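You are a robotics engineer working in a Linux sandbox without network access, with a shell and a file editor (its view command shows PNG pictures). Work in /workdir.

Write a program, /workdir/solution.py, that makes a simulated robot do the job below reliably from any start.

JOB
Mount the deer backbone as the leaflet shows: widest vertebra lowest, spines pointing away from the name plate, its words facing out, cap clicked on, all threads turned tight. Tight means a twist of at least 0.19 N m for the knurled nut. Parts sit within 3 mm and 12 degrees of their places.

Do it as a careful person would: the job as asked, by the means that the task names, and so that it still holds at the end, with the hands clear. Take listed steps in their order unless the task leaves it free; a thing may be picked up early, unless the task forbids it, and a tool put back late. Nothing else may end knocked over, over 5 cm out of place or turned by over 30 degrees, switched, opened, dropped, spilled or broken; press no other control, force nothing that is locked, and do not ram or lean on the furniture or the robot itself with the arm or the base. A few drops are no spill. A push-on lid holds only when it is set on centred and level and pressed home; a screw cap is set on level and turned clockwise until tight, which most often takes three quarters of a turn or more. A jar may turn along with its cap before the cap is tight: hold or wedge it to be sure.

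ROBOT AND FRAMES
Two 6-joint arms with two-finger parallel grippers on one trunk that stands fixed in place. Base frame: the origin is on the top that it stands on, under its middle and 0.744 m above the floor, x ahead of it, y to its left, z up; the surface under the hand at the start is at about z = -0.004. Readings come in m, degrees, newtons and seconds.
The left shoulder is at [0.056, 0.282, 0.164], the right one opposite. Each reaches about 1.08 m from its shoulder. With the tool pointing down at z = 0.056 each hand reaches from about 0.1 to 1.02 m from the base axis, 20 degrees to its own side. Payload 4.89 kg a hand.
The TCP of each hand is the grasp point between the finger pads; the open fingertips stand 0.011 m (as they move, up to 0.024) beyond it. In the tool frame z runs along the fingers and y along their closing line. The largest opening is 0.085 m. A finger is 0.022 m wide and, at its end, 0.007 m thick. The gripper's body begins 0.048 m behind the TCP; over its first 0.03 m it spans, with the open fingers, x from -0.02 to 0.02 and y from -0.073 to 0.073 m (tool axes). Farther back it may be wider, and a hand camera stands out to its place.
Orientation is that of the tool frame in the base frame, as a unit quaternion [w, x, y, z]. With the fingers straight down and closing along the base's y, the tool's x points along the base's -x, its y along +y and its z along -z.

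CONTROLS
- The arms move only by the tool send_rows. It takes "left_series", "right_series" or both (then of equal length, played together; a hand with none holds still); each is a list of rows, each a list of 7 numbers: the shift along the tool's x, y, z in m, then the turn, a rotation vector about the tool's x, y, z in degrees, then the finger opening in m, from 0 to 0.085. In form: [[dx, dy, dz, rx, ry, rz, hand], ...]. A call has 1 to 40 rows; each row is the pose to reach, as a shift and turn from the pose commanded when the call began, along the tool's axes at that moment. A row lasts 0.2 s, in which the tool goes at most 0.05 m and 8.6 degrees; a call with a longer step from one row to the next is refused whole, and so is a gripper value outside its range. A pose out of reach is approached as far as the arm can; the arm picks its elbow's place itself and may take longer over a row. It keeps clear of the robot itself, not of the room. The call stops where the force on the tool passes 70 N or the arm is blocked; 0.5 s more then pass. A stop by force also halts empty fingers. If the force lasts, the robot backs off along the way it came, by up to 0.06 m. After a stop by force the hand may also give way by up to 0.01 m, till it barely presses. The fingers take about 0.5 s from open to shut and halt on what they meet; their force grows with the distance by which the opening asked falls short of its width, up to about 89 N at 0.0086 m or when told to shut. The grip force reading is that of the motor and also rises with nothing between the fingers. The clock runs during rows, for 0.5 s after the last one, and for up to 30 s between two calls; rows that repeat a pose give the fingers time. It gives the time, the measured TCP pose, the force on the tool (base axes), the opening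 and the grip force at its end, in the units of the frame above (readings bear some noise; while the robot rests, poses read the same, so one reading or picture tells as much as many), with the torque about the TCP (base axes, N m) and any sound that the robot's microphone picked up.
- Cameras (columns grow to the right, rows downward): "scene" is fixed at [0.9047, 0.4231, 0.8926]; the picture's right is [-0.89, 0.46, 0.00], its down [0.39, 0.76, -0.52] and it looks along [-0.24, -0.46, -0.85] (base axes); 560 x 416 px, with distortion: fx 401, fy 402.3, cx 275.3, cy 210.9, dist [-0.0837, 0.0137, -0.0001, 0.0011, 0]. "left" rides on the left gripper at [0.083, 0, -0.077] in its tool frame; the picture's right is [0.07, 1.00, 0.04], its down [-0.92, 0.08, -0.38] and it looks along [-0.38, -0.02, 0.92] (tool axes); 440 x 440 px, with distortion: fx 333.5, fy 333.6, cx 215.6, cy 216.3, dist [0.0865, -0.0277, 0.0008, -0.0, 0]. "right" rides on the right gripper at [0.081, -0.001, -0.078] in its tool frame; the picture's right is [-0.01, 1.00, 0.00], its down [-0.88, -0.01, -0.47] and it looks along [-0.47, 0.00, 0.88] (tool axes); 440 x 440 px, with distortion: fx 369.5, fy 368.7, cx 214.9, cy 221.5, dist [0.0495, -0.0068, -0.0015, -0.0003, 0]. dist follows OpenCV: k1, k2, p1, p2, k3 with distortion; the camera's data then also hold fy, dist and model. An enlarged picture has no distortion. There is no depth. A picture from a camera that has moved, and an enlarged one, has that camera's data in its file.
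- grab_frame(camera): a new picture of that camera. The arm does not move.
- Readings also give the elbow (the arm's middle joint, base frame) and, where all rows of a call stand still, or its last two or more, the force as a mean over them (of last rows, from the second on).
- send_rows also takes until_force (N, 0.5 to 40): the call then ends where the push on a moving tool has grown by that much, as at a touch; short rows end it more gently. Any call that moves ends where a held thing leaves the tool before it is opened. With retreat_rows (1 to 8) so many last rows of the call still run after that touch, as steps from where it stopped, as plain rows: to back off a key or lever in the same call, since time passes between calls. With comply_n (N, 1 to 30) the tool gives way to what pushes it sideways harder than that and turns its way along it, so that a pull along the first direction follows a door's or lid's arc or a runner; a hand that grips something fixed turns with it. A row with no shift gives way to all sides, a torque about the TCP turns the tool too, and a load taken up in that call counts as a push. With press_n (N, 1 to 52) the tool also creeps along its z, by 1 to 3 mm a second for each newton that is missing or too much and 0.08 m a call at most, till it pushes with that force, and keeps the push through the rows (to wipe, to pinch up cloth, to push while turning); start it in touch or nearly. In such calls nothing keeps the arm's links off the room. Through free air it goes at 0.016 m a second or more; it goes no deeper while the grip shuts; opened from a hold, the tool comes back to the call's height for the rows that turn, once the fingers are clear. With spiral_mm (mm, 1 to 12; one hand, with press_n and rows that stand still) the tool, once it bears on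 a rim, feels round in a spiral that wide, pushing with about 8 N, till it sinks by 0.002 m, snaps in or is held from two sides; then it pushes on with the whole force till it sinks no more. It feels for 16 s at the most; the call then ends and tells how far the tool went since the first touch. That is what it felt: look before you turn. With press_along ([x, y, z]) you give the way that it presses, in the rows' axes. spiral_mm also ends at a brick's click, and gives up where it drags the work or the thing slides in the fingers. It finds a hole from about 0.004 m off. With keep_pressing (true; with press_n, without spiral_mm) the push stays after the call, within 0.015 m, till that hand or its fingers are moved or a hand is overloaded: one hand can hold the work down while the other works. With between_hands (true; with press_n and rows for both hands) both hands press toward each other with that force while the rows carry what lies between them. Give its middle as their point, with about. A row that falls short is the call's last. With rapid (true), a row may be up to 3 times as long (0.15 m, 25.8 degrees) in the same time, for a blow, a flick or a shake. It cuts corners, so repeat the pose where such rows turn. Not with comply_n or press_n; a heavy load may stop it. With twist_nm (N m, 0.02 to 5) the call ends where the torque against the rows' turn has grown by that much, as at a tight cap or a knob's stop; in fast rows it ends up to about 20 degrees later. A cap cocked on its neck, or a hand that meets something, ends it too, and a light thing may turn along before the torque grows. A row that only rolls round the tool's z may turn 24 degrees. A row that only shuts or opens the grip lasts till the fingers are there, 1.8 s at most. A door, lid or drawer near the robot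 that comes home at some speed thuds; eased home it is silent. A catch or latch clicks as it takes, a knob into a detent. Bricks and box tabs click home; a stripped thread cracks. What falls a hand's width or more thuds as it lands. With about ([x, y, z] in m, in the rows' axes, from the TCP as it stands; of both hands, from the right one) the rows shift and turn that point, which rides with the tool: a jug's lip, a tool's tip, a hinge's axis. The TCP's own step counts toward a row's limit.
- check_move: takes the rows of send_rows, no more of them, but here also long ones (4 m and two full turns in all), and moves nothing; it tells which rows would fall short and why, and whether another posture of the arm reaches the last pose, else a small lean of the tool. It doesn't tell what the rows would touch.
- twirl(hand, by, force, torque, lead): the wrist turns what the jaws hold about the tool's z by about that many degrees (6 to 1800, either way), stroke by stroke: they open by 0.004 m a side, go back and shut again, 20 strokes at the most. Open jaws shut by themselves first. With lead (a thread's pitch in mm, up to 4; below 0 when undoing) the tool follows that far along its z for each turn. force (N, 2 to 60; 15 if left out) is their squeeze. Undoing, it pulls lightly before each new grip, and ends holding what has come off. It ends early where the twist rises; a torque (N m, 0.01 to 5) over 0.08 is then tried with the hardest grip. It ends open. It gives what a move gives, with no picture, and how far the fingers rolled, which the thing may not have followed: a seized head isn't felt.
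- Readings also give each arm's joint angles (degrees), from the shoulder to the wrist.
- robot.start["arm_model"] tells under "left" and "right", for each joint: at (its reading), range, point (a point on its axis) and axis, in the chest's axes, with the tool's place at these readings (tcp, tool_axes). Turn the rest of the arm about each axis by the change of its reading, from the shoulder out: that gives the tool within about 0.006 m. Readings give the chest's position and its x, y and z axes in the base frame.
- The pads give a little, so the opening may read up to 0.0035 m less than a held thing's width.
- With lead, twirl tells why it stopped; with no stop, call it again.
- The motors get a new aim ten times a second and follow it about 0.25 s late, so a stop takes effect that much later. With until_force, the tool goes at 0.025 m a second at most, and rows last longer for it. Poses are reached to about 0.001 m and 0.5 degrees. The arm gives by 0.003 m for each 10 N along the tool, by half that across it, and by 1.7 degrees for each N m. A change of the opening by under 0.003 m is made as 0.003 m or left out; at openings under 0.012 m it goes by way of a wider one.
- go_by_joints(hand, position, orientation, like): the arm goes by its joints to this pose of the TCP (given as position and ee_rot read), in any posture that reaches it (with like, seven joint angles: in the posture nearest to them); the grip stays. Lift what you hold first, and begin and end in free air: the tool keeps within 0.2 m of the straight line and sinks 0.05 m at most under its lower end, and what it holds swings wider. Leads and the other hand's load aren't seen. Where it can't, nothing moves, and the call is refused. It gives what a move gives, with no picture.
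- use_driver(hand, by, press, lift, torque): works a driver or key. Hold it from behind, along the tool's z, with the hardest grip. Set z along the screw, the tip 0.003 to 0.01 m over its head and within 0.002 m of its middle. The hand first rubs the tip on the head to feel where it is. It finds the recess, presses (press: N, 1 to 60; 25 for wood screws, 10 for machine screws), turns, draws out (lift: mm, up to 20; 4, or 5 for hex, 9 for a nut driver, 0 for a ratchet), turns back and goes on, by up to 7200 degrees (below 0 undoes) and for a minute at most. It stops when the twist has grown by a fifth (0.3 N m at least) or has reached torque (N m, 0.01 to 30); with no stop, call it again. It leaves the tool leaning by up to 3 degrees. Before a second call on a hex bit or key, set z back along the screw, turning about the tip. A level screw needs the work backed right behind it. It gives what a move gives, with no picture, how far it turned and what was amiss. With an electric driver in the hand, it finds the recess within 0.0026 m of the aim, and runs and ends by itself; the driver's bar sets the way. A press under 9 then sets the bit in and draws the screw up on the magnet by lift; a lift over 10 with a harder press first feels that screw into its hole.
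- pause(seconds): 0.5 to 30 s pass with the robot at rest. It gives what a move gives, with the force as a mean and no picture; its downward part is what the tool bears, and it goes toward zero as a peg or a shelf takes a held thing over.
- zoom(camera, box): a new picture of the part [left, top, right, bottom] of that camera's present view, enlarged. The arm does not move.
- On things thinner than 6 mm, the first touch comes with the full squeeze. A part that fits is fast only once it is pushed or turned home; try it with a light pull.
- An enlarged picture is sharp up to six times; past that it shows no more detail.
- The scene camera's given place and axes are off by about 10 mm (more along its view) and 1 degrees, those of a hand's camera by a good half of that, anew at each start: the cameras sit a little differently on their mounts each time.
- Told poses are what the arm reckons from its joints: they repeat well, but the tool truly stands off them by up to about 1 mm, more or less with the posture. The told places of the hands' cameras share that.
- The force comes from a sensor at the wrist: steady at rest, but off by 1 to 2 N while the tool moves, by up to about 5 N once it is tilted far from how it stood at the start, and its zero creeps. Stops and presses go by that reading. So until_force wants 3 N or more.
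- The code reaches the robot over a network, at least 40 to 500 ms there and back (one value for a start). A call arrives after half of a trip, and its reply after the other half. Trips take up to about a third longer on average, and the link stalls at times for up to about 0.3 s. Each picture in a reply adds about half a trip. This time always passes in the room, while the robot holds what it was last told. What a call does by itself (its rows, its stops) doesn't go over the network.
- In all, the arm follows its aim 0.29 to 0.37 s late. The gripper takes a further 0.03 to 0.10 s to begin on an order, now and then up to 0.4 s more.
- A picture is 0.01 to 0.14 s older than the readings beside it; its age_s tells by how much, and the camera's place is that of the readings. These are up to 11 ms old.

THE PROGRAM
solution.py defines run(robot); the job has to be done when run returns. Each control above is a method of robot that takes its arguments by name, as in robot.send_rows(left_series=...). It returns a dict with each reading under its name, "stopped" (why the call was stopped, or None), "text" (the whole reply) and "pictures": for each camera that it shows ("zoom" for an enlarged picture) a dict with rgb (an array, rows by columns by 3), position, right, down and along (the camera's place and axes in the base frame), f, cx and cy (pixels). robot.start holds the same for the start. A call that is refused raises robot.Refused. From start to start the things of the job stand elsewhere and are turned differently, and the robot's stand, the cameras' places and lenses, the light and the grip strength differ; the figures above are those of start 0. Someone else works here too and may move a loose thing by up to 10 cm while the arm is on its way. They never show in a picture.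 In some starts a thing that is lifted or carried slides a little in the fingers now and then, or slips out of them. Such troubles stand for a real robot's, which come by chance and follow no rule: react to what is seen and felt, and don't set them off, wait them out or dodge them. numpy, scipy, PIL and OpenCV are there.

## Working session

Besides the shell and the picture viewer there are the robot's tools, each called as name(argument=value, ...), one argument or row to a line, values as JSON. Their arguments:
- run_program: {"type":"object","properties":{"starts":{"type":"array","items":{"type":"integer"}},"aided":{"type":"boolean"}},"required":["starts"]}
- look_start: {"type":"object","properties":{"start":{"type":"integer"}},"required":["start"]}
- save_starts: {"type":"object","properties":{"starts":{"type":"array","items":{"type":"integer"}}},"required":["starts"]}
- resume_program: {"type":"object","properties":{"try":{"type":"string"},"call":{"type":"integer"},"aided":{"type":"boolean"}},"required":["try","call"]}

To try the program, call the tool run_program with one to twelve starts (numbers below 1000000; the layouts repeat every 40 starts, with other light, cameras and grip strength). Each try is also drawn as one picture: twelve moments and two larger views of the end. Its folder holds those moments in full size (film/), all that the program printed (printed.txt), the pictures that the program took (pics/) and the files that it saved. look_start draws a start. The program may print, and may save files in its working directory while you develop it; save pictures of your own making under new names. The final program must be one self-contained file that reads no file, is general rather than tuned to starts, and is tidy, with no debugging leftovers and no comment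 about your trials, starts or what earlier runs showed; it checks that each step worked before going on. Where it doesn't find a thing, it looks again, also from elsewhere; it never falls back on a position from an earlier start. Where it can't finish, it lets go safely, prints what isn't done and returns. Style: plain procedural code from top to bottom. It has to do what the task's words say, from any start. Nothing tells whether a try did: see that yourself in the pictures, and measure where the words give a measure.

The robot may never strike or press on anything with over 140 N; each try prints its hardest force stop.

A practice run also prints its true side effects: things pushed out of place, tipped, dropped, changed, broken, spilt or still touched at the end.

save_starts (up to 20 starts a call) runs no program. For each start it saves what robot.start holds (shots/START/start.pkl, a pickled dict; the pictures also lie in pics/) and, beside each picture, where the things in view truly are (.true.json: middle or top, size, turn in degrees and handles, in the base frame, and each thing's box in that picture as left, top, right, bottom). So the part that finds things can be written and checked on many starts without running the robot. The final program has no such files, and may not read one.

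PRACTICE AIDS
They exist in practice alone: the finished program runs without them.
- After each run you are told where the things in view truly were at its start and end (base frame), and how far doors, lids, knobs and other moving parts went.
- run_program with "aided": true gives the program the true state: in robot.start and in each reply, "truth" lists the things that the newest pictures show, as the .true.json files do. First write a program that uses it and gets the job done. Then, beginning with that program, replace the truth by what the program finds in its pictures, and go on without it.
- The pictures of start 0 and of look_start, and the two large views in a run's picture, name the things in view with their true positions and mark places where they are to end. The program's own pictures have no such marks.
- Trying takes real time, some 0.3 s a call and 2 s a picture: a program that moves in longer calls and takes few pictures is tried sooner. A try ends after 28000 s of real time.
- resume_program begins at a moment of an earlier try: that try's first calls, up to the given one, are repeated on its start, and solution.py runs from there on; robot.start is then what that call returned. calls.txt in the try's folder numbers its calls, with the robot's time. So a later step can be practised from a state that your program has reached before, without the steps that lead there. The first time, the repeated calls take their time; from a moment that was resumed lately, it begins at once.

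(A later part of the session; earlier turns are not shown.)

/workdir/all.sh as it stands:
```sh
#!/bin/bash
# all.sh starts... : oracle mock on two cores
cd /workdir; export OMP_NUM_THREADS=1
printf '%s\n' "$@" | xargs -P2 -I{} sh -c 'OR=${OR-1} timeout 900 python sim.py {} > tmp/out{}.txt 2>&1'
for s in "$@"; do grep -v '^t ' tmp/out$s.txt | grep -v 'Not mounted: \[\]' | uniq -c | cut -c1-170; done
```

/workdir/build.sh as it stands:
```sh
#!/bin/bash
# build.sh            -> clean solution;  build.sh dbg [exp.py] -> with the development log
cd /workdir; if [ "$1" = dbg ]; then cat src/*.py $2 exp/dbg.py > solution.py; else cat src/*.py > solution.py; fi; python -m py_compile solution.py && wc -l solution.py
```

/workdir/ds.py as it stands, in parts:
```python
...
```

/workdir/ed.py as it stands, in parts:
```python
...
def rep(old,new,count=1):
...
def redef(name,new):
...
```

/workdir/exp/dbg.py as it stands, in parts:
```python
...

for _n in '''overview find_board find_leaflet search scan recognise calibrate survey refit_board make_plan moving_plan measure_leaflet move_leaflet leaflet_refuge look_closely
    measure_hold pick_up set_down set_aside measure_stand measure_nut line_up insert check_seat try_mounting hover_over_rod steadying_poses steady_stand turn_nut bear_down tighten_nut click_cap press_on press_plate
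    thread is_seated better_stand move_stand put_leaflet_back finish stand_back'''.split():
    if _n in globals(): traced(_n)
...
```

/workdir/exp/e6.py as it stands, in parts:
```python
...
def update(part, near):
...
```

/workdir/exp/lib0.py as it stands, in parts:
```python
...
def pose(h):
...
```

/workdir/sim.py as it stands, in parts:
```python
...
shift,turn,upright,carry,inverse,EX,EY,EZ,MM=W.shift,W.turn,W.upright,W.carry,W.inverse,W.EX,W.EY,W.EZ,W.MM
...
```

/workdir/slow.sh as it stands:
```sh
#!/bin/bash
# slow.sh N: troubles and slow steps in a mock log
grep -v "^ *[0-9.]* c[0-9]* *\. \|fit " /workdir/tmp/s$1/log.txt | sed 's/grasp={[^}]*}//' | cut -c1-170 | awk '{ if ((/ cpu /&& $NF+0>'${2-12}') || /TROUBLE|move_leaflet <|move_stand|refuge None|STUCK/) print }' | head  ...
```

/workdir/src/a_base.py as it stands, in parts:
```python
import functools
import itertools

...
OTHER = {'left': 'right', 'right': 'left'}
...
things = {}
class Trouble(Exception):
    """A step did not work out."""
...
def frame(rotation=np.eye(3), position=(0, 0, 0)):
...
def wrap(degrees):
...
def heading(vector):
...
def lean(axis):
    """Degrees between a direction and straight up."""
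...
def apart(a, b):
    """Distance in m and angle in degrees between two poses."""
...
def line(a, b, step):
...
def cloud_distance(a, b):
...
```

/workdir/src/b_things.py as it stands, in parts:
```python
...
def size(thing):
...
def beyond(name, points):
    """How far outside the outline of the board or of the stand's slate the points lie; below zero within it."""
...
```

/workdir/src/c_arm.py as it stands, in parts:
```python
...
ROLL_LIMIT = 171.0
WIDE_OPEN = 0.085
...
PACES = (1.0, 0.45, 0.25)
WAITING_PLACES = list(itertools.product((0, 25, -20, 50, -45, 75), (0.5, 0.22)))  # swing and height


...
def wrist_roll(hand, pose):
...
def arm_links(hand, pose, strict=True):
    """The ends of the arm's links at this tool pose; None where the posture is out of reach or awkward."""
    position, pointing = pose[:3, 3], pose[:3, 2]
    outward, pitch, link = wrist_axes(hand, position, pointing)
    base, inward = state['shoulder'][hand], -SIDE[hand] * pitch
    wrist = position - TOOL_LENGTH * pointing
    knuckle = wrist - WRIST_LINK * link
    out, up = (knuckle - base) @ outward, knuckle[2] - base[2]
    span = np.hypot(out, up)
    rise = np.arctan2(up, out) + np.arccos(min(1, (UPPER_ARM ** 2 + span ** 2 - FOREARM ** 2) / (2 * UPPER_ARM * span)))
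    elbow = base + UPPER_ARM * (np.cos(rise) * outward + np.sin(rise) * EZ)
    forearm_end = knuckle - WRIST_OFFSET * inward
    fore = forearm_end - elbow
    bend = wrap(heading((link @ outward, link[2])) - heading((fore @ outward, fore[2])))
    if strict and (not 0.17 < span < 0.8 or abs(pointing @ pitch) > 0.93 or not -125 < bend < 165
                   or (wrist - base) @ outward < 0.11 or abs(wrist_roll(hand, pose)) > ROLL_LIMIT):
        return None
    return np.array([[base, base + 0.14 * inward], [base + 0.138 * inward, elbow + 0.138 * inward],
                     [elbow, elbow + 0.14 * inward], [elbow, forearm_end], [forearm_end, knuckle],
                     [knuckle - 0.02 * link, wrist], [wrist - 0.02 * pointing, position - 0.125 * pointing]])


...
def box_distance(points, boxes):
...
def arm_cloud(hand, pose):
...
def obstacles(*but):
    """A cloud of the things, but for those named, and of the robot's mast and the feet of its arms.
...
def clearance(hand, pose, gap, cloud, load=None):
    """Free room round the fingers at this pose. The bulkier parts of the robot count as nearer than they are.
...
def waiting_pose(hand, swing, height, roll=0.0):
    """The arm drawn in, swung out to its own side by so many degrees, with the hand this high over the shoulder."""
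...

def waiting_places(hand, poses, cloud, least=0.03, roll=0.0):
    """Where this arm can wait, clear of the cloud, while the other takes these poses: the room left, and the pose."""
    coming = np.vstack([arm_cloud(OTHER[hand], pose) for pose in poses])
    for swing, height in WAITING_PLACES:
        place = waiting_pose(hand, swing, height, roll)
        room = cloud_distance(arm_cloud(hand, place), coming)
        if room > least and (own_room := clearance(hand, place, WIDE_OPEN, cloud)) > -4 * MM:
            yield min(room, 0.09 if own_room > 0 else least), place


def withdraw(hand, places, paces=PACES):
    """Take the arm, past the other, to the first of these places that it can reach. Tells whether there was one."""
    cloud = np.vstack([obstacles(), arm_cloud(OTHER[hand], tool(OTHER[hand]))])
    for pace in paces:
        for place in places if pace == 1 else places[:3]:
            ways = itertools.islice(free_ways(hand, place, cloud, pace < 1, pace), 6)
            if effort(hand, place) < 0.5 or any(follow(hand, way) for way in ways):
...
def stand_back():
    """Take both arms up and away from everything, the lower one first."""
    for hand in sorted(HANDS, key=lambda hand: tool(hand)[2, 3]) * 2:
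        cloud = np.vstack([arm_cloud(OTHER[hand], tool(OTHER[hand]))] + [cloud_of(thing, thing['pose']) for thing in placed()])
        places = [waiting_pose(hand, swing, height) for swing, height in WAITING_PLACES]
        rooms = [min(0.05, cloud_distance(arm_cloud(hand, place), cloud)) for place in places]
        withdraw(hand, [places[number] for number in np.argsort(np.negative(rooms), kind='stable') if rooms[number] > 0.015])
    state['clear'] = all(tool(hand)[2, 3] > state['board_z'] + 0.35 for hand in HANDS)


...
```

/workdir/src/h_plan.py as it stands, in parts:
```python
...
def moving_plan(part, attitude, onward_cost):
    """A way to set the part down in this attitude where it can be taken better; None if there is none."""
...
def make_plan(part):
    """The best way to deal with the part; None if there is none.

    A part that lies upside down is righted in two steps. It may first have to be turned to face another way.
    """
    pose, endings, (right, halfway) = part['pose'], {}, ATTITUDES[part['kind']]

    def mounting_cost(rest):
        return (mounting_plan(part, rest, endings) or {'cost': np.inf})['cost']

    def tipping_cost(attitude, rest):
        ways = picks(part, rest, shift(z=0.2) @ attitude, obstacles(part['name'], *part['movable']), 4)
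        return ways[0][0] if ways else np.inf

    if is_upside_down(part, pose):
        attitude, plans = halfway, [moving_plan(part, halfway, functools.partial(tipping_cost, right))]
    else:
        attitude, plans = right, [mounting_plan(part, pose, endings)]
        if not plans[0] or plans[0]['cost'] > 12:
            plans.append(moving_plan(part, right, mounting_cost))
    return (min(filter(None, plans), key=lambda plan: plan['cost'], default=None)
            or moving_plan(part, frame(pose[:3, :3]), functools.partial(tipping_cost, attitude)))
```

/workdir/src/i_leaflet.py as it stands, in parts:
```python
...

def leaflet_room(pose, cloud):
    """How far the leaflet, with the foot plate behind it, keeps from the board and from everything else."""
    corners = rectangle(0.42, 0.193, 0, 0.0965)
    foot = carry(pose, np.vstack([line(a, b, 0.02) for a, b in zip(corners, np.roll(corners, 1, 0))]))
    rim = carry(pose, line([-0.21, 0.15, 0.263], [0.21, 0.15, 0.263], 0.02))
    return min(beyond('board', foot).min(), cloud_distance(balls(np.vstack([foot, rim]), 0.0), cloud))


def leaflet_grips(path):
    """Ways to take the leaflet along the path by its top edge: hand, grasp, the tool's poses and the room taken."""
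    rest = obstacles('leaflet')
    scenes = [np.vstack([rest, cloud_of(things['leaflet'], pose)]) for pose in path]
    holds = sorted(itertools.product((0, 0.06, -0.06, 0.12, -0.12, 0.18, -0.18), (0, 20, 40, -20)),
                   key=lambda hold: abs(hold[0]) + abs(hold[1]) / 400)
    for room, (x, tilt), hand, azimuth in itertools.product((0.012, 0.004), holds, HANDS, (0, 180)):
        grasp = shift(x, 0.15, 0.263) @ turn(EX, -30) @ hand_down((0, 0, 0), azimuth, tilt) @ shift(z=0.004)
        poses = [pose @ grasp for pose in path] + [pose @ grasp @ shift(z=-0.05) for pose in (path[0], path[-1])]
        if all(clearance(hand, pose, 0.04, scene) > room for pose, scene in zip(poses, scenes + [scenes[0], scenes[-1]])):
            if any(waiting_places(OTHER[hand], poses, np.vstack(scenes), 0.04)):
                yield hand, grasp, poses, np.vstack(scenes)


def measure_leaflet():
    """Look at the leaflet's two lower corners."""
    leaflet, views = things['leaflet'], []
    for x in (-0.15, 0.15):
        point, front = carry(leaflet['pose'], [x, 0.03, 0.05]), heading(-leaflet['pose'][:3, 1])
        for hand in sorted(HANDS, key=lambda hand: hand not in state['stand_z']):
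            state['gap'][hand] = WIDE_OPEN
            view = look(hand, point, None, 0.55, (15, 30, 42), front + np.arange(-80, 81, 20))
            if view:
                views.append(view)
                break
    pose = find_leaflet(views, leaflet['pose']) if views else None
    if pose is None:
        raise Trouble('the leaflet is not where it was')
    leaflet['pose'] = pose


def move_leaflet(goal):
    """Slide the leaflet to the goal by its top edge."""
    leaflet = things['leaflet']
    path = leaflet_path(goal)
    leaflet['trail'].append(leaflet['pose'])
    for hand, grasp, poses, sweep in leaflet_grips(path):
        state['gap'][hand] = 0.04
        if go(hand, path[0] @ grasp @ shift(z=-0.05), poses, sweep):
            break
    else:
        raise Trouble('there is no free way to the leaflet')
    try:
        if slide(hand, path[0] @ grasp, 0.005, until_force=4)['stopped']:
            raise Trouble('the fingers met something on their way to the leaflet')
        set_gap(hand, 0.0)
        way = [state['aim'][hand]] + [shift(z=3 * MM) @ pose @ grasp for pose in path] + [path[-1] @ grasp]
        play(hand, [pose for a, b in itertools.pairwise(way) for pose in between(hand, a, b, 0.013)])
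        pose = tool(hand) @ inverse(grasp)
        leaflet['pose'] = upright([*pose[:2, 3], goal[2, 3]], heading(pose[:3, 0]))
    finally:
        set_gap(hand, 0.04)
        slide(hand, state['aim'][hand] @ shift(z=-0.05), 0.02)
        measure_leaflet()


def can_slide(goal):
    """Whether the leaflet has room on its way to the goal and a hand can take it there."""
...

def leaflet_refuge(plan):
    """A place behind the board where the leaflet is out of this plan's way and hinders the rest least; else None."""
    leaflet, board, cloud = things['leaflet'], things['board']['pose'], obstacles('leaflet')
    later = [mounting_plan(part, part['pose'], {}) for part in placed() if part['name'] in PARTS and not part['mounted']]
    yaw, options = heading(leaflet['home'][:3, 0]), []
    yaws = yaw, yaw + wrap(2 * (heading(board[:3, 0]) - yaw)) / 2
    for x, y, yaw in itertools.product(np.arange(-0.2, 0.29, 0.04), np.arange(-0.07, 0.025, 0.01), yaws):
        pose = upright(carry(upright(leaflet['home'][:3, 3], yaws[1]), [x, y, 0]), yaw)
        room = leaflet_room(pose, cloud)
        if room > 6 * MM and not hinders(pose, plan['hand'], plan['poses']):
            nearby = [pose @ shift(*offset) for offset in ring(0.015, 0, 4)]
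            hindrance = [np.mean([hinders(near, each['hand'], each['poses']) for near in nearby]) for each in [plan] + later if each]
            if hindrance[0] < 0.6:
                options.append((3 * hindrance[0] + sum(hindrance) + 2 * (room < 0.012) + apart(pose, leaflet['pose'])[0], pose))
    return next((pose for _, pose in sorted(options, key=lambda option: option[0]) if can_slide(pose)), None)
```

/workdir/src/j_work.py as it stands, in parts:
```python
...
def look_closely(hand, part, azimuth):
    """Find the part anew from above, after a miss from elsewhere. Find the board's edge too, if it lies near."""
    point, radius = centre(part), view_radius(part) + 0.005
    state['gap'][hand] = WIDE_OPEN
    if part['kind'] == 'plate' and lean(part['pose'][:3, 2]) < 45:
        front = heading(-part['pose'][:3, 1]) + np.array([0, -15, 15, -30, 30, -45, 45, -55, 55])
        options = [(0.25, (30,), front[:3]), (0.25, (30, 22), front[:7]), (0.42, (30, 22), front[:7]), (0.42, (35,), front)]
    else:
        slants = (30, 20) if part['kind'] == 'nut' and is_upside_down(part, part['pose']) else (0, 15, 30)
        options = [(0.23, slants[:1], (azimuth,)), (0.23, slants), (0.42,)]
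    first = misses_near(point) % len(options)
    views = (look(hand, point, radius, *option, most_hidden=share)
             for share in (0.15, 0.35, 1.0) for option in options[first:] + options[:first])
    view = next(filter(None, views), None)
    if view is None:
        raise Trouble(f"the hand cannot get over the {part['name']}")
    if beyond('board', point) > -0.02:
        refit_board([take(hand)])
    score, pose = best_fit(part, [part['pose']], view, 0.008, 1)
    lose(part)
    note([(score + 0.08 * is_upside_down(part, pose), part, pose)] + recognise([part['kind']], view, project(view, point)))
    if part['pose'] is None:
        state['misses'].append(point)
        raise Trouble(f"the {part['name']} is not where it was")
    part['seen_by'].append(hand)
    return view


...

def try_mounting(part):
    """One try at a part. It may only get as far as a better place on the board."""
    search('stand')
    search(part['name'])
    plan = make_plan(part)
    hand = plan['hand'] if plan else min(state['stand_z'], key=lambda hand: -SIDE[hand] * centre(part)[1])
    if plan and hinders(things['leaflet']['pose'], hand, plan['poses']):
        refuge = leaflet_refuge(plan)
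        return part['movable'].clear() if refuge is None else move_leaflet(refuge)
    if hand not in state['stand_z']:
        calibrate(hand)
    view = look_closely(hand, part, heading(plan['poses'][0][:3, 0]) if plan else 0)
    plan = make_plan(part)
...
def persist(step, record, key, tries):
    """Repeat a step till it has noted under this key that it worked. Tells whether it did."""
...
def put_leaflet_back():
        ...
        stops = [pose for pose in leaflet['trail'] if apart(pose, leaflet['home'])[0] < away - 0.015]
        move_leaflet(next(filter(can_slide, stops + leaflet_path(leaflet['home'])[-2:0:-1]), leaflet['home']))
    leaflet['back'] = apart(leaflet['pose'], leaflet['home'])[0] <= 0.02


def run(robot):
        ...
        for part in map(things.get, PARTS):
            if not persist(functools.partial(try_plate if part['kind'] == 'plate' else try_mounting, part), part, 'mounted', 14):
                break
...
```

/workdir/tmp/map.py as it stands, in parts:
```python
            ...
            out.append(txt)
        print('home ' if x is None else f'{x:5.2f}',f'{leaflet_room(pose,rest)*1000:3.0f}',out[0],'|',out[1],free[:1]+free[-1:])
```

```bash
cd /workdir && cat src/g_survey.py
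```

```text
# ---------------------------------------------------------------- getting to know the place

STACK = [name for number in range(1, 7) for name in (f'vertebra {number}', f'cork disc {number}')][:-1] + ['nut']
PARTS = STACK + ['cap', 'name plate']


def wake_up(robot):
    start = robot.start
    state.clear()
    state.update(robot=robot, read={key: value for key, value in start.items() if key.startswith(HANDS)},
                 board_z=0.005, scale=1.0, load=dict.fromkeys(HANDS), lens={}, mount={}, correction={}, stand_z={},
                 heard='', misses=[])
    state['shoulder'] = {hand: np.add(start['chest position'], start['arm_model'][hand]['point'][0]) for hand in HANDS}
    state['aim'] = {hand: tool(hand) for hand in HANDS}
    state['gap'] = dict.fromkeys(HANDS, WIDE_OPEN)
    for hand in HANDS:
        state['lens'][hand] = start['pictures'].get(hand) or call('grab_frame', camera=hand)['pictures'][hand]
        state['mount'][hand] = inverse(tool(hand)) @ told_camera(state['lens'][hand])
        state['correction'][hand] = np.eye(4)
    things.clear()
    for name in PARTS + ['stand', 'holder', 'board', 'leaflet']:
        add_thing(name)


def add_thing(name):
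    word = name.split()[0]
    things[name] = {'name': name, 'kind': {'vertebra': 'bone', 'cork': 'disc', 'name': 'plate'}.get(word, word),
                    'rank': len(things) // 2, 'pose': None, 'mounted': False, 'seen_by': [], 'failed': [], 'movable': ['leaflet']}
    return things[name]


def lose(thing, last=None):
    """Forget where a thing is, but for its last pose, which tells where to look first."""
    if last is not None or thing['pose'] is not None:
        thing['last'] = thing['pose'] if last is None else last
    for other in things.values():
        if other is thing or other['mounted'] and thing['kind'] == 'stand':
            other['pose'] = None


def note(found, doubt=0.0):
    """Give the places of what was recognised to the things that fit, unless something else is known to be there."""
    news, found = False, [entry for entry in found if entry[0] > RECOGNISED[entry[1]['kind']] + doubt]
    for _, model, pose in sorted(found, key=lambda entry: 0.15 * (entry[1]['kind'] in ROUND) - entry[0]):
        kind, point = model['kind'], centre(model, pose)
        there = {other['kind'] for other in placed('leaflet') if not other['mounted']
                 and cloud_distance(cloud_of(other, other['pose'])[:, [0, 1, 3, 3]], balls([point * [1, 1, 0]], 0)) < 0.009}
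        fitting = [thing for thing in things.values() if thing['kind'] == kind and not thing['mounted']
                   and (thing['rank'] == model['rank'] if kind == 'bone' else thing['pose'] is None)]
        if fitting and there <= {'stand', 'pedestal', {'plate': 'holder', 'holder': 'plate'}.get(kind)}:
            put(fitting[0], pose)
            news = True
            if kind == 'disc' and 'pedestal' not in there:
                add_thing(f'pedestal {len(things)}')['pose'] = upright(pose[:3, 3])
    return news


def put(thing, pose):
    """Note a thing's pose. The stand takes along what is on it; a round thing that leans is rolled till its x is level."""
    if thing['kind'] == 'stand':
        for part, place in riders(pose):
            part['pose'] = place
    elif thing['kind'] in ROUND and 1 < lean(pose[:3, 2]) < 179:
        level = unit(cross(EZ, pose[:3, 2]))
        pose = frame(np.column_stack([level, cross(pose[:3, 2], level), pose[:3, 2]]), pose[:3, 3])
    thing['pose'] = pose


def riders(stand_pose):
    """The mounted parts, with their poses."""
    return [(part, stand_pose @ seat(part)) for part in things.values() if part['mounted']]


def seat(part):
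    """Where a part belongs, in the stand's frame."""
    if part['kind'] == 'plate':
        return shift(0, SLOT_Y * state['scale'], SLOT_FLOOR * state['scale'])
    if part['kind'] == 'cap':
        return shift(z=(ROD_TOP - CAP_LOOSE) * state['scale'])
    return shift(z=COLLAR_TOP * state['scale'] + sum(size(things[name])[2] for name in STACK[:STACK.index(part['name'])]))


def rod_tip():
    return carry(things['stand']['pose'], [0, 0, ROD_TOP * state['scale']])


def joints(hand):
    return state['read'][hand + '_joint angles']


def unfold_wrist(hand):
    """An arm may start with its wrist folded back. Raise it, and turn it by its joints to the posture of arm_links."""
    rise = max(0, 0.4 - tool(hand)[2, 3])
    play(hand, [shift(z=z) @ state['aim'][hand] for z in np.linspace(0, rise, 8)])
    for swing, height in itertools.product((-joints(hand)[0], 0, 25), (0.4, 0.5, 0.3)):
        place = waiting_pose(hand, swing, height)
        try:
            call('go_by_joints', hand=hand, position=place[:3, 3].tolist(), like=[-swing, -15, 0, 70, 55, 90, 0],
                 orientation=np.roll(Rotation.from_matrix(place[:3, :3]).as_quat(), 1).tolist())
        except Trouble as trouble:
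            print('Trying again:', trouble)
        state['aim'][hand] = tool(hand)
        if joints(hand)[5] > 0:
            return
    raise Trouble(f'the {hand} wrist stays folded back')


def overview():
    """Find the board and the leaflet from high above, with the upper arms drawn back."""
    views = []
    for swerve in (15, -15, 45):
        for hand in sorted(HANDS, key=lambda hand: joints(hand)[5] < 0):
            if joints(hand)[5] < 0:
                unfold_wrist(hand)
            place = waiting_pose(hand, -joints(hand)[0], 0.4)[:3, 3] + 0.07 * EX
            slide(hand, hand_down(place, SIDE[hand] * (90 - swerve)))
            views.append(take(hand))
        things['board']['pose'] = find_board(views)
        if things['board']['pose'] is not None:
            things['leaflet']['pose'] = find_leaflet(views)
        if things['leaflet']['pose'] is not None:
            return views
    raise Trouble('the board and the leaflet were not both found')


def misses_near(point):
    """How often a close look near this point has not shown what was expected."""
    return sum(np.linalg.norm(point - miss) < 0.05 for miss in state['misses'])


def scan(view, point, wanted):
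    """Enlarge what strikes the eye in this view near the point, and note what it turns out to be.

    Where a closer look has not borne out an earlier find, it takes a clearer match.
    """
    stand, bearers = things['stand'], [{'plate': 'holder', 'disc': 'pedestal'}.get(thing['kind']) for thing in wanted]
    tried, fruitless = [], 0
    while fruitless < 6 and any(thing['pose'] is None for thing in wanted):
        pixels = spots(view, unexplained(view, [thing['name'] for thing in placed() if thing['kind'] in bearers]))
        fresh = [spot for spot in on_level(view, pixels, state['board_z'] + 0.015)
                 if np.linalg.norm(spot - point) < 0.3 and all(np.linalg.norm(spot - other) > 0.012 for other in tried)]
        if not fresh:
            break
        kinds, radius, spot = ['bone', 'disc', 'nut', 'cap', 'plate', 'holder'], 0.075, fresh[0]
        if stand['pose'] is None:
            kinds, radius, spot = ['stand'], 0.11, max(fresh[:30], key=lambda spot: matches(
                stand, resting_poses(stand, view, project(view, spot)), view, 0.03, 2 * MM)[0][0])
        close = take(view['hand'], spot, radius)
        fruitless += not note(recognise(kinds, close, project(close, spot)), min(0.04 * misses_near(spot), 0.12))
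        tried.append(spot)


def lookouts(wanted):
    """Where to look for these things: point, distance, slants and azimuths of the camera.

    The name plate stands on its edge, so it is known only from the side of its words.
    """
    board, plate, holder = things['board']['pose'], things['name plate'], things['holder']
    thirds = sorted((carry(board, [x, 0, 0]) for x in (0, -0.28, 0.28)), key=lambda point: -point[1])
    lasts = [np.r_[thing['last'][:2, 3], state['board_z']] for thing in wanted if 'last' in thing]
    swerves = np.arange(-30, 31, 15)
    if wanted[-1] is plate and 'last' in plate:
        yield lasts[-1], 0.42, (28, 20), heading(-plate['last'][:3, 1]) + 1.5 * swerves
    for point in lasts + (thirds[1:2] if things['stand']['pose'] is None else []) + thirds:
        yield point, 0.48, (0, 15, 30), range(0, 360, 20)
    for side in (-90, 90):
        if plate['pose'] is None and holder['pose'] is not None:
            yield centre(holder), 0.42, (28, 20), heading(holder['pose'][:3, 0]) + side + 1.5 * swerves
    for point, azimuth in itertools.product(lasts + thirds, (180, 90, 270, 0)):
        yield point, 0.42, (28, 18), azimuth + swerves


def search(*names):
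    """Look for these things, from ever new places, till all are found. Gives the views."""
    wanted, views = [things[name] for name in names], []
    for point, *lookout in lookouts(wanted):
        if all(thing['pose'] is not None for thing in wanted):
            break
        for hand in sorted(HANDS, key=lambda hand: (state['load'][hand] is None, hand not in state['stand_z'])):
            if state['load'][hand] is None:
                state['gap'][hand] = WIDE_OPEN
            view = look(hand, point, None, *lookout, most_hidden=0.25) or look(hand, point, None, *lookout)
            if view:
                views.append(view)
                scan(view, point, wanted)
                break
    missing = [thing['name'] for thing in wanted if thing['pose'] is None]
    if missing:
        raise Trouble('not found: ' + ', '.join(missing))
    return views


def calibrate(hand):
    """Look at the stand from all round. That tells where the hand's camera truly sits and, the first time, the scale."""
    stand, first = things['stand'], not state['stand_z']
    tip, foot, before = rod_tip(), stand['pose'][:3, 3] + 0.02 * EZ, (state['correction'][hand], state['scale'])

    def adjust(views, reach):
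        pose, support = fit(stand, stand['pose'], views, (0.01, 0.01, 0.01, 0, 0, 2), reach, riders(stand['pose']), [hand], 0.02 * first)
        put(stand, pose)
        return np.median(support)

    state['gap'][hand] = WIDE_OPEN
    wide, close, support = [], [], 0.0
    for roll, tilts in ((-125, (0, -18, 18)), (-35, (-20, 20, 0)), (55, (0, 18, -18)), (145, (20, -20, 0))):
        azimuth = heading(rolled_pose(hand, tip + 0.05 * EZ, -EZ, roll)[:3, 0])
        if travel(hand, [viewpoint(hand, eye_at(tip, 0.16, 21 - 0.6 * tilt, azimuth + swerve), azimuth + swerve, tilt)
                         for tilt in tilts for swerve in (0, -20, 20, -40, 40)], 0.015):
            wide += [take(hand), take(hand, foot, 0.09)]
            close.append(take(hand, tip - 0.015 * EZ, 0.03))
    if len(close) >= 3:
        adjust(wide, 0.02)
        adjust(wide, 0.004)
        for azimuth in (60, 180, 300):
            close += filter(None, [look(hand, foot, 0.1, 0.3, (35, 25), range(azimuth - 45, azimuth + 46, 15))])
        adjust(wide + close, 0.006)
        support = adjust(wide + close, 0.0)
    if support < SEEN:
        state['correction'][hand], state['scale'] = before
        lose(stand)
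        raise Trouble('the stand could not be measured')
    state['stand_z'][hand] = stand['pose'][2, 3]
    if first:
        state['board_z'] = things['board']['pose'][2, 3] = stand['pose'][2, 3]


def survey():
    """Find everything. The discs next to the stand are to be used first, while the stack is still low."""
    views = overview()
    for hand in HANDS * 2:
        try:
            views += search('stand')
            calibrate(hand)
            break
        except Trouble as trouble:
            print('Trying again:', trouble)
    else:
        raise Trouble('the stand could not be measured')
    refit_board([view for view in views if view['hand'] == hand])
    views = [view for view in views + search(*PARTS) if view['hand'] == hand]
    refit_board(views)
    pose = find_leaflet(views, things['leaflet']['pose'])
    pose = things['leaflet']['pose'] if pose is None else pose
    things['leaflet'].update(pose=pose, home=pose, trail=[pose])
    discs = [thing for thing in placed() if thing['kind'] == 'disc']
    for disc, pose in zip(discs, sorted((disc['pose'] for disc in discs), key=lambda pose: apart(pose, things['stand']['pose'])[0])):
        disc['pose'] = pose
    state['surveyed'] = True


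def refit_board(views):
    """Measure the board anew, in views of a calibrated camera."""
    board, views = things['board'], [green_patch(view) for view in views]
    fits = {reach: fit(board, board['pose'], views, (reach, reach, 0, 0, 0, min(100 * reach, 2)), reach) for reach in (0.004, 0.015, 0.05)}
    pose, support = fits[max(fits, key=lambda reach: fits[reach][1].mean() - reach)]
    if support.max() > 0.4:
        board['pose'] = pose
```

```bash
cd /workdir && export OMP_NUM_THREADS=1; ls tmp/s2004/; cat tmp/t4.py; python tmp/t4.py tmp/s2004/noway72.pkl
```

```text
log.pkl
log.txt
noway72.pkl
exec(open('/workdir/tmp/nw.py').read())
exec('def top'+open('/workdir/tmp/lf.py').read().split('def top')[1])
hand,goal,onward,cloud,*_=load_nw(sys.argv[1]); o=OTHER[hand]; ld=state['load'][hand]
print(hand,br(tool(hand)),'roll %.0f'%wrist_roll(hand,tool(hand)),blame(hand,tool(hand),ld),'->',br(goal),'roll %.0f'%wrist_roll(hand,goal),blame(hand,goal,ld),'other',br(tool(o)))
for e in exits(hand,tool(hand),goal[2,3],True): print(' out',trace(hand,[tool(hand)]+e,ld))
show([top([(hand,tool(hand)),(o,tool(o))]),top([(hand,goal)])],2,1.2)
left <637 -199 382 y-80 l158> roll -135 cap:108 -> <637 -199 382 y-80 l158> roll -135 cap:108 other <360 -286 664 y-89 l180>
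 out 
 out cap:108
 out cap:108 cap:109
 out cap:108 cap:109
 out cap:108 cap:95 REACH
 out cap:108 cap:106 cap:104 cap:102 cap:100 cap:98 cap:96 cap:93 cap:91 cap:89 cap:86 cap:84 cap:82
 out cap:108 cap:109 cap:106 cap:104 cap:101 cap:98 cap:96 cap:93 cap:90 cap:87 cap:85 cap:82
 out cap:108 cap:109 REACH cap:109
 out cap:108 cap:109 REACH
 out cap:108 REACH
 out cap:108 REACH
 out cap:108 cap:102 REACH
 out cap:108 cap:102 REACH
 out cap:108 cap:99 REACH
 out cap:108 cap:99 REACH
 out cap:108 REACH
 out cap:108 REACH
 out cap:108 cap:101 REACH
 out cap:108 cap:101 REACH
 out cap:108 REACH
 out cap:108 REACH
```

View /workdir/tmp/m.png

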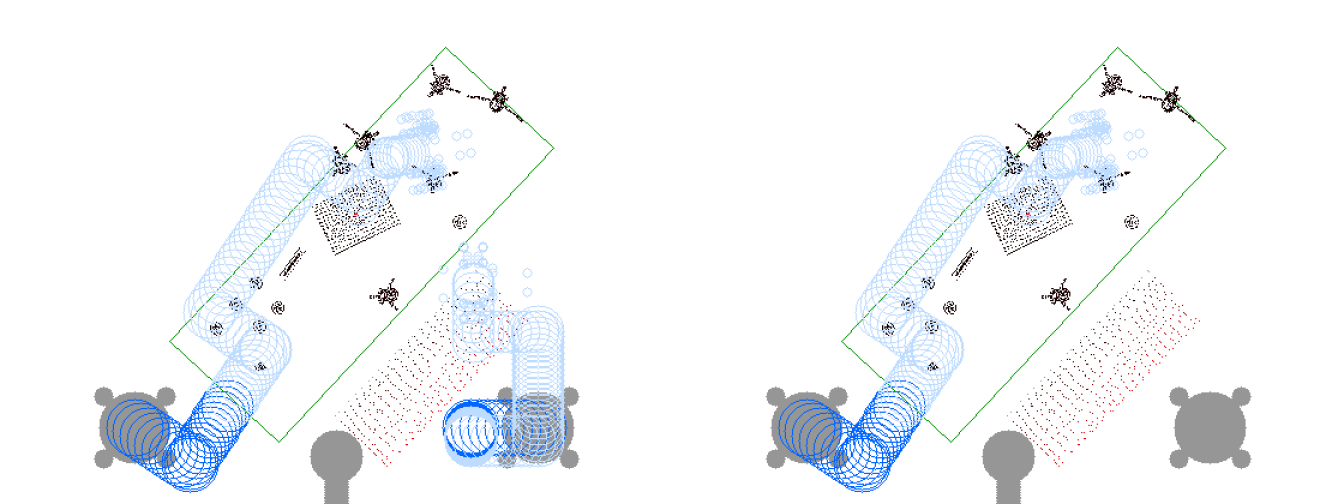

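```bash
cd /workdir && cat tmp/nw.py dev.py; grep -n "make_plan\|refuge" tmp/s2004/log.txt | sed 's/grasp={[^}]*}//' | head -8 | cut -c1-200
```

```text
exec(open('/workdir/tmp/why.py').read())
def load_nw(f):
    G,st,th=pickle.load(open(f,'rb')); state.update(st); things.clear(); things.update(th); return G
def blame(hand,pose,load=None,gap=0.06):
    if arm_links(hand,pose) is None: return 'REACH'
    o=OTHER[hand]; C={t['name']:cloud_of(t,t['pose']) for t in placed()}; C['other']=arm_cloud(o,tool(o)); C['fixed']=obstacles(*things)
    r,n=min((clearance(hand,pose,gap,c,load),n) for n,c in C.items()); return f'{n}:{r*1000:.0f}'
def trace(hand,stations,load=None):
    return ' '.join(k for k,_ in itertools.groupby(blame(hand,p,load) for a,b in itertools.pairwise(stations) for p in [a]+(between(hand,a,b,0.04,15) or [])))
def br(x): return f'<{x[0,3]*1000:.0f} {x[1,3]*1000:.0f} {x[2,3]*1000:.0f} y{heading(x[:3,0]):.0f} l{lean(x[:3,2]):.0f}>'
# exec'd by dev scripts: loads the sources and dataset helpers
import sys,glob,time,pickle; sys.path.insert(0,'/workdir')
from ds import load, show
import mock
for _f in sorted(glob.glob('/workdir/src/*.py')): exec(compile(open(_f).read(),_f,'exec'))
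np.set_printoptions(precision=2,suppress=True,linewidth=170)
STARTS=(1,3,4,5,7,8,12,13,18)
KIND = {'slate': 'stand', 'loin ': 'bone', 'cork ': 'disc', 'name ': 'plate', 'knurl': 'nut', 'acorn': 'cap'}
def kind_of(t): return KIND.get(t['name'][:5]) or ('leaflet' if 'leaflet' in t['name'] else 'board' if 'board' in t['name'] else None)
def thing_of(t):
    k=kind_of(t); th=dict(kind=k,name=k)
    if k=='bone': th['rank']=int(round((126.3-1000*t['size'][0]/state['scale'])/14.6))
    return th
def true_pose(t):
    th=thing_of(t); c=np.array(t['centre'])
    if th['kind']=='stand': return upright([c[0],c[1],t['foot_top_z'][0]],t['yaw'])
    if th['kind']=='board': return upright(c,t['yaw'])
    if th['kind']=='leaflet': return upright([c[0],c[1],t['foot_top_z'][0]],t['yaw'])@shift(y=-0.0965)
    if th['kind']=='cap' and t['tilt']>45: return upright(c,t['yaw'])@turn(EX,-90)@shift(*-middle(th))
    return upright(c,t['yaw'])@shift(*-middle(th))
def open_start(s,run='011',cal=True):
    wake_up(mock.Mock(s)); L=load(s,run)
    st=[t for t in L['truth'] if 'slate' in t['name']][0]; state['scale']=st['size'][2]/0.2513; state['board_z']=st['foot_top_z'][0]
    L['stand']=true_pose(st)
    if cal:
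        c=pickle.load(open(f'/workdir/tmp/cal{s}.pkl','rb')); state['scale']=c['scale']; state['correction']=c['correction']; L['stand_fit']=c['pose']
    for v in L['views']: develop(v)
    return L
def draw(v,things,count=400):
    im=v['rgb'].copy(); im[~v['open']]//=2
    for th,pose in things:
        for u in outline(th,pose,v,count)['pixels']: cv2.circle(im,tuple((u*16).round().astype(int)),14,(255,0,255),-1,cv2.LINE_AA,4)
    return im
def err(pose,true): return np.r_[1000*(pose[:3,3]-true[:3,3]),turn_vector(pose@inverse(true))]
def nearest_truth(v,kind):
    c=[t for t in v['truth'] if kind_of(t)==kind]
    return min(c,key=lambda t:np.linalg.norm(project(v,np.array(t['centre']))-220)+1000*np.linalg.norm(camera(v)[:3,3]-t['centre'])) if c else None
41:   69.2 c72    make_plan vertebra 1
42:   69.2 c72      = make_plan {cost=4.0889 hand=right  spin=0} cpu 0.1
43:   69.2 c72    leaflet_refuge {cost=4.0889 hand=right  spin=0}
44:   69.2 c72      = leaflet_refuge None cpu 8.8
51:   69.2 c72    make_plan vertebra 1
52:   69.2 c72      moving_plan vertebra 1 <0.0 0.0 0.0 y0.0 l0.0> <function make_plan.<locals>.mounting_cost at 0x7f8e2733c360>
54:   69.2 c72      = make_plan {cost=13.3417 hand=left  rest=<670.2 -145.8 7.0 y180.0 l0.0>} cpu 5.1
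63:   69.2 c72    make_plan vertebra 1
```

```bash
cd /workdir && cat > tmp/e1.py <<'EOF'
from ed import *
rep("import functools\n", "import bisect\nimport functools\n")
rep("""(wrist - base) @ outward < 0.11 or abs(wrist_roll(hand, pose)) > ROLL_LIMIT):""",
    """(wrist - base) @ outward < nearest or abs(wrist_roll(hand, pose)) > ROLL_LIMIT):""")
rep("""    if strict and (not 0.17""", """    nearest = 0.11 if wrist[2] > base[2] + 0.24 else 0.2
    if strict and (not 0.17""")
rep("""WAITING_PLACES = list(itertools.product((0, 25, -20, 50, -45, 75), (0.5, 0.22)))  # swing and height
""", """WAITING_SWINGS = ((0,), (25, 50, 75), (-20, -45))
WAITING_HEIGHTS = (0.5, 0.22)
""")
redef('waiting_places', '''
def waiting_places(hand, poses, cloud, least=0.03, roll=0.0):
    """Where this arm can wait, clear of the cloud, while the other takes these poses: the room left, and the pose.

    A place counts only if the cloud does not bar the swing to it.
    """
    coming = np.vstack([arm_cloud(OTHER[hand], pose) for pose in poses])
    for swings in WAITING_SWINGS:
        for swing, height in itertools.product(swings, WAITING_HEIGHTS):
            place = waiting_pose(hand, swing, height, roll)
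            own_room = clearance(hand, place, WIDE_OPEN, cloud)
            if own_room > -4 * MM and (room := cloud_distance(arm_cloud(hand, place), coming)) > least:
                yield min(room, 0.09 if own_room > 0 else least), place
            if own_room < -6 * MM and height == WAITING_HEIGHTS[0]:
                break
''')
rep("""        places = [waiting_pose(hand, swing, height) for swing, height in WAITING_PLACES]""",
    """        places = [waiting_pose(hand, swing, height) for swing in itertools.chain(*WAITING_SWINGS) for height in WAITING_HEIGHTS]""")
redef('leaflet_path', '''
MOST_LEGS = 4  # of the leaflet's way, each with a grip of its own


def leaflet_path(*stations):
    """The leaflet's poses from where it stands through these stations."""
    path = [things['leaflet']['pose']]
    for start, goal in itertools.pairwise((path[0], *stations)):
        swing, count = wrap(heading(goal[:3, 0]) - heading(start[:3, 0])), 2 + int(apart(start, goal)[0] / 0.025)
        path += [upright(start[:3, 3] * (1 - s) + goal[:3, 3] * s, heading(start[:3, 0]) + swing * s) for s in np.linspace(0, 1, count)[1:]]
    return path


def by_board(pose, gap):
    """The leaflet's pose, set along the board's rear edge at this distance from it."""
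    board = things['board']
    x, y, z = (inverse(board['pose']) @ pose)[:3, 3]
    return board['pose'] @ upright([x, np.sign(y) * (size(board)[1] / 2 + gap), z], 180 * (y < 0))
''')
rep("way\n\nMOST_LEGS", "way\n\nMOST_LEGS")
redef('leaflet_room', '''
def leaflet_room(pose, cloud):
    """How far the leaflet, with the foot plate behind it, keeps from the board and from everything else."""
    rooms = [box_distance(carry(inverse(place), cloud[:, :3]), np.array([[[-0.21, 0, 0], [0.21, depth, 0]]])) - cloud[:, 3]
             for place, depth in ((pose, 0.193), (pose @ turn(EX, 60), 0.302))]
    return min(np.min(rooms), beyond('board', carry(pose, line(-0.21 * EX, 0.21 * EX, 0.02))).min())
''')
rep("""(0, 0.06, -0.06, 0.12, -0.12, 0.18, -0.18), (0, 20, 40, -20)),""", """(0, 0.06, -0.06, 0.12, -0.12, 0.18, -0.18), (0, 20, -20, 40, -40, 55)),""")
redef('can_slide', '')
rep('''def measure_leaflet():''', '''def legs_of(path, most):
    """The path in at most so many legs, each as long as one grip serves; empty if that cannot be done."""
    if any(leaflet_grips(path)):
        return [path]
    if most == 1:
        return []
    last = bisect.bisect(range(2, len(path)), False, key=lambda count: not any(leaflet_grips(path[:count])))
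    rest = legs_of(path[last:], most - 1) if last else []
    return rest and [path[:last + 1]] + rest


def leaflet_route(goal, most):
    """The legs of a free way to the goal: straight or, in several legs, along the board's edge. Empty if there is none."""
    start, cloud = things['leaflet']['pose'], obstacles('leaflet')
    paths = [leaflet_path(goal)] + [leaflet_path(by_board(start, gap), by_board(goal, gap), goal)
                                    for gap in (0.027, 0.018, 0.009) if most > 1]
    least = min(0.01, leaflet_room(start, cloud), leaflet_room(goal, cloud)) - 2 * MM
    paths = [path for path in paths if all(leaflet_room(pose, cloud) > least for pose in path)]
    return next(filter(None, (legs_of(path, count) for count in sorted({1, most}) for path in paths)), [])


def measure_leaflet():''')
rep('''def move_leaflet(goal):
    """Slide the leaflet to the goal by its top edge."""
    leaflet = things['leaflet']
    path = leaflet_path(goal)
    leaflet['trail'].append(leaflet['pose'])
''', '''def slide_leaflet(path):
    """Take the leaflet along the path by its top edge."""
''')
rep("""        leaflet['pose'] = upright([*pose[:2, 3], goal[2, 3]], heading(pose[:3, 0]))""",
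    """        things['leaflet']['pose'] = upright([*pose[:2, 3], path[-1][2, 3]], heading(pose[:3, 0]))""")
rep('''def leaflet_refuge(plan):''', '''def move_leaflet(goal):
    """Slide the leaflet to the goal, leg by leg."""
    for most in range(MOST_LEGS + 2, 0, -1):
        legs = leaflet_route(goal, most)
        if not legs:
            raise Trouble('there is no free way for the leaflet')
        slide_leaflet(legs[0])
        if len(legs) == 1:
            break


def leaflet_refuge(plan, most_legs):''')
rep("np.arange(-0.2, 0.29, 0.04)", "np.arange(-0.2 if most_legs == 1 else -0.44, 0.29, 0.04)")
rep("""    return next((pose for _, pose in sorted(options, key=lambda option: option[0]) if can_slide(pose)), None)""",
    """    options.sort(key=lambda option: option[0])
    return next((pose for _, pose in options[:None if most_legs == 1 else 5] if leaflet_route(pose, most_legs)), None)""")
rep(", trail=[pose])", ")")
rep('''def try_mounting(part):
    """One try at a part. It may only get as far as a better place on the board."""''',
'''def clear_way(part, plan):
    """Move the leaflet out of the plan's way. If that fails, the part's next plans have to do with it where it stands."""
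    part['movable'].clear()
    refuge = leaflet_refuge(plan, part['most_legs'])
    if refuge is not None:
        move_leaflet(refuge)
        part['movable'].append('leaflet')


def try_mounting(part):
    """One try at a part. It may only get as far as a better place on the board."""''')
rep("""        refuge = leaflet_refuge(plan)
        return part['movable'].clear() if refuge is None else move_leaflet(refuge)
""", """        return clear_way(part, plan)
""")
rep(", 'movable': ['leaflet']}", "}")
redef('put_leaflet_back', '''
def mount(part):
    """Try at a part in several rounds; in the first, the leaflet is moved no farther than one grip serves. Tells whether it is on."""
    for most_legs in (1, MOST_LEGS, MOST_LEGS, MOST_LEGS):
        part.update(movable=['leaflet'], most_legs=most_legs)
        if persist(functools.partial(try_plate if part['kind'] == 'plate' else try_mounting, part), part, 'mounted', 5):
            return True
    return False


def put_leaflet_back():
    """Slide the leaflet home or, if there is no way, a part of the way."""
    leaflet = things['leaflet']
    measure_leaflet()
    if apart(leaflet['pose'], leaflet['home'])[0] > 0.02:
        stops = [leaflet['home'], leaflet['home'] @ shift(y=-0.012)] + leaflet_path(leaflet['home'])[-2:0:-1]
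        move_leaflet(next((stop for stop in stops if leaflet_route(stop, MOST_LEGS + 2)), leaflet['home']))
    leaflet['back'] = apart(leaflet['pose'], leaflet['home'])[0] <= 0.02
''')
rep("""            if not persist(functools.partial(try_plate if part['kind'] == 'plate' else try_mounting, part), part, 'mounted', 14):""",
    """            if not mount(part):""")
rep("""    return (min(filter(None, plans), key=lambda plan: plan['cost'], default=None)
            or moving_plan(part, frame(pose[:3, :3]), functools.partial(tipping_cost, attitude)))""",
"""    if not any(plans) and abs(lean(pose[:3, 2]) - lean(attitude[:3, 2])) > 20:
        return moving_plan(part, frame(pose[:3, :3]), functools.partial(tipping_cost, attitude))
    return min(filter(None, plans), key=lambda plan: plan['cost'], default=None)""")
rep("(0.23, slants), (0.42,)]", "(0.23, slants), (0.42,), (0.2, (40, 52))]")
EOF
PYTHONPATH=. python tmp/e1.py && sed -i 's/move_leaflet leaflet_refuge/move_leaflet slide_leaflet leaflet_refuge/' exp/dbg.py && sed -i 's/move_leaflet </slide_leaflet \\[|move_leaflet </' slow.sh && ./build.sh && (nohup ./all.sh 3003 3010 3007 2002 2004 2000 > tmp/batch1.txt 2>&1 &) ; sleep 420; cat tmp/batch1.txt; for n in 3003 3010 3007 2002 2004 2000; do echo "== $n"; ./slow.sh $n; tail -1 tmp/out$n.txt; done
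```

```text
2412 solution.py
      1   MIX 36 2 3 stand [444. -75.] -56
      1 (functools.partial(try_plate if part['kind'] == 'plate' else try_mounting, part), part, 'mounted', 5):
      1   File "/workdir/src/j_work.py", line 293, in persist
      1     step()
      1   File "/workdir/src/j_work.py", line 259, in try_mounting
      1     return clear_way(part, plan)
      1   File "/workdir/src/j_work.py", line 246, in clear_way
      1     refuge = leaflet_refuge(plan, part['most_legs'])
      1   File "/workdir/src/i_leaflet.py", line 117, in leaflet_refuge
      1     later = [mounting_plan(part, part['pose'], {}) for part in placed() if part['name'] in PARTS and not part['mounted']]
      1   File "/workdir/src/h_plan.py", line 128, in mounting_plan
      1     cloud, best = obstacles(part['name'], *part['movable']), None
      1 KeyError: 'movable'
      1 START 3003 sim time 66 calls 16 ref 0 cpu 3.2 on 0 leaflet [0. 0.]
      1   MIX 12 4 21 stand [425. -69.] 165
      1 (functools.partial(try_plate if part['kind'] == 'plate' else try_mounting, part), part, 'mounted', 5):
      1   File "/workdir/src/j_work.py", line 293, in persist
      1     step()
      1   File "/workdir/src/j_work.py", line 259, in try_mounting
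      1     return clear_way(part, plan)
      1   File "/workdir/src/j_work.py", line 246, in clear_way
      1     refuge = leaflet_refuge(plan, part['most_legs'])
      1   File "/workdir/src/i_leaflet.py", line 117, in leaflet_refuge
      1     later = [mounting_plan(part, part['pose'], {}) for part in placed() if part['name'] in PARTS and not part['mounted']]
      1   File "/workdir/src/h_plan.py", line 128, in mounting_plan
      1     cloud, best = obstacles(part['name'], *part['movable']), None
      1 KeyError: 'movable'
      1 START 3010 sim time 210 calls 74 ref 0 cpu 8.8 on 4 leaflet [0. 0.]
      1   MIX 38 16 5 stand [419. -87.] 127
      1 (functools.partial(try_plate if part['kind'] == 'plate' else try_mounting, part), part, 'mounted', 5):
      1   File "/workdir/src/j_work.py", line 293, in persist
      1     step()
      1   File "/workdir/src/j_work.py", line 259, in try_mounting
      1     return clear_way(part, plan)
      1   File "/workdir/src/j_work.py", line 246, in clear_way
      1     refuge = leaflet_refuge(plan, part['most_legs'])
      1   File "/workdir/src/i_leaflet.py", line 117, in leaflet_refuge
      1     later = [mounting_plan(part, part['pose'], {}) for part in placed() if part['name'] in PARTS and not part['mounted']]
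      1   File "/workdir/src/h_plan.py", line 128, in mounting_plan
      1     cloud, best = obstacles(part['name'], *part['movable']), None
      1 KeyError: 'movable'
      1 START 3007 sim time 69 calls 16 ref 0 cpu 3.2 on 0 leaflet [0. 0.]
      1   MIX 33 34 5 stand [364. -50.] 89
      1 (functools.partial(try_plate if part['kind'] == 'plate' else try_mounting, part), part, 'mounted', 5):
      1   File "/workdir/src/j_work.py", line 293, in persist
      1     step()
      1   File "/workdir/src/j_work.py", line 259, in try_mounting
      1     return clear_way(part, plan)
      1   File "/workdir/src/j_work.py", line 246, in clear_way
      1     refuge = leaflet_refuge(plan, part['most_legs'])
      1   File "/workdir/src/i_leaflet.py", line 117, in leaflet_refuge
      1     later = [mounting_plan(part, part['pose'], {}) for part in placed() if part['name'] in PARTS and not part['mounted']]
      1   File "/workdir/src/h_plan.py", line 128, in mounting_plan
      1     cloud, best = obstacles(part['name'], *part['movable']), None
      1 KeyError: 'movable'
      1 START 2002 sim time 66 calls 15 ref 0 cpu 3.2 on 0 leaflet [0. 0.]
      1   MIX 27 24 19 stand [502. -42.] -21
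      1 (functools.partial(try_plate if part['kind'] == 'plate' else try_mounting, part), part, 'mounted', 5):
      1   File "/workdir/src/j_work.py", line 293, in persist
      1     step()
      1   File "/workdir/src/j_work.py", line 259, in try_mounting
      1     return clear_way(part, plan)
      1   File "/workdir/src/j_work.py", line 246, in clear_way
      1     refuge = leaflet_refuge(plan, part['most_legs'])
      1   File "/workdir/src/i_leaflet.py", line 117, in leaflet_refuge
      1     later = [mounting_plan(part, part['pose'], {}) for part in placed() if part['name'] in PARTS and not part['mounted']]
      1   File "/workdir/src/h_plan.py", line 128, in mounting_plan
      1     cloud, best = obstacles(part['name'], *part['movable']), None
      1 KeyError: 'movable'
      1 START 2004 sim time 70 calls 17 ref 0 cpu 3.6 on 0 leaflet [0. 0.]
      1   MIX 8 22 7 stand [435. -57.] -93
      1 (functools.partial(try_plate if part['kind'] == 'plate' else try_mounting, part), part, 'mounted', 5):
      1   File "/workdir/src/j_work.py", line 293, in persist
      1     step()
      1   File "/workdir/src/j_work.py", line 259, in try_mounting
      1     return clear_way(part, plan)
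      1   File "/workdir/src/j_work.py", line 246, in clear_way
      1     refuge = leaflet_refuge(plan, part['most_legs'])
      1   File "/workdir/src/i_leaflet.py", line 117, in leaflet_refuge
      1     later = [mounting_plan(part, part['pose'], {}) for part in placed() if part['name'] in PARTS and not part['mounted']]
      1   File "/workdir/src/h_plan.py", line 128, in mounting_plan
      1     cloud, best = obstacles(part['name'], *part['movable']), None
      1 KeyError: 'movable'
      1 START 2000 sim time 65 calls 16 ref 0 cpu 3.1 on 0 leaflet [0. 0.]
== 3003
START 3003 sim time 66 calls 16 ref 0 cpu 3.2 on 0 leaflet [0. 0.]
== 3010
START 3010 sim time 210 calls 74 ref 0 cpu 8.8 on 4 leaflet [0. 0.]
== 3007
START 3007 sim time 69 calls 16 ref 0 cpu 3.2 on 0 leaflet [0. 0.]
== 2002
START 2002 sim time 66 calls 15 ref 0 cpu 3.2 on 0 leaflet [0. 0.]
== 2004
START 2004 sim time 70 calls 17 ref 0 cpu 3.6 on 0 leaflet [0. 0.]
== 2000
START 2000 sim time 65 calls 16 ref 0 cpu 3.1 on 0 leaflet [0. 0.]
```

```bash
cd /workdir && cat > tmp/e1.py <<'EOF'
from ed import *
rep("'seen_by': [], 'failed': []}", "'seen_by': [], 'failed': [], 'movable': ['leaflet']}")
EOF
PYTHONPATH=. python tmp/e1.py && ./build.sh && ./all.sh 3003 3010 3007 2002 2004 2000
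```

```text
2412 solution.py
      1   MIX 36 2 3 stand [444. -75.] -56
      1   SIM leaflet at [0.06 7.82]
      1   SIM leaflet at [0.2  0.04]
      1   SIM leaflet at [0.01 3.95]
      1   SIM leaflet at [0.   0.05]
      1 The backbone is mounted.
      1 START 3003 sim time 964 calls 379 ref 4 cpu 107.8 on 14 leaflet [0.   0.05]
      1   MIX 12 4 21 stand [425. -69.] 165
      1   SIM leaflet at [0.02 5.51]
      1   SIM released bone from 0.0 up [ 0. -0.  1.]
      1 The backbone is mounted.
      1 START 3010 sim time 872 calls 345 ref 12 cpu 71.9 on 14 leaflet [0.02 5.51]
      1   MIX 38 16 5 stand [419. -87.] 127
      1   SIM released bone from 0.0 up [-0.  0.  1.]
      1   SIM released bone from -0.0 up [0. 0. 1.]
      1 The backbone is mounted.
      1 START 3007 sim time 882 calls 350 ref 8 cpu 85.5 on 14 leaflet [0. 0.]
      1   MIX 33 34 5 stand [364. -50.] 89
      1   SIM released bone from 0.0 up [0. 0. 1.]
      1   SIM released bone from 0.0 up [-0. -0.  1.]
      1   SIM released bone from 0.0 up [ 0. -0.  1.]
      1 The backbone is mounted.
      1 START 2002 sim time 899 calls 356 ref 0 cpu 74.9 on 14 leaflet [0. 0.]
      1   MIX 27 24 19 stand [502. -42.] -21
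      2   SIM released bone from 0.0 up [-0.  0.  1.]
      1   SIM leaflet at [0.04 0.02]
      1   SIM leaflet at [0.   0.04]
      1 The backbone is mounted.
      1 START 2004 sim time 969 calls 375 ref 51 cpu 112.5 on 14 leaflet [0.   0.04]
      1   MIX 8 22 7 stand [435. -57.] -93
      1   SIM leaflet at [0.07 0.06]
      1   SIM released bone from 0.0 up [0. 0. 1.]
      1   SIM leaflet at [0.03 0.03]
      1   SIM leaflet at [0.   0.04]
      1 The backbone is mounted.
      1 START 2000 sim time 956 calls 382 ref 0 cpu 70.9 on 14 leaflet [0.   0.04]
```

```bash
cd /workdir && cp -r src old/src17 && ./all.sh 36 38 3014 3015 3016 3017 3018 3019 3020 3021 3022 3023 3024 3025 3026 3027 3028 3029 3030 3031 3032 3033 2013 2014 2015 2016 2017 2018 2019 2020 > tmp/batch1.txt 2>&1; grep -v "SIM released\|MIX\|is mounted" tmp/batch1.txt
```

```text
Still running in the background as job /tmp/bash_jobs.1000/cdff6e20a1fd (pid 5317).
```

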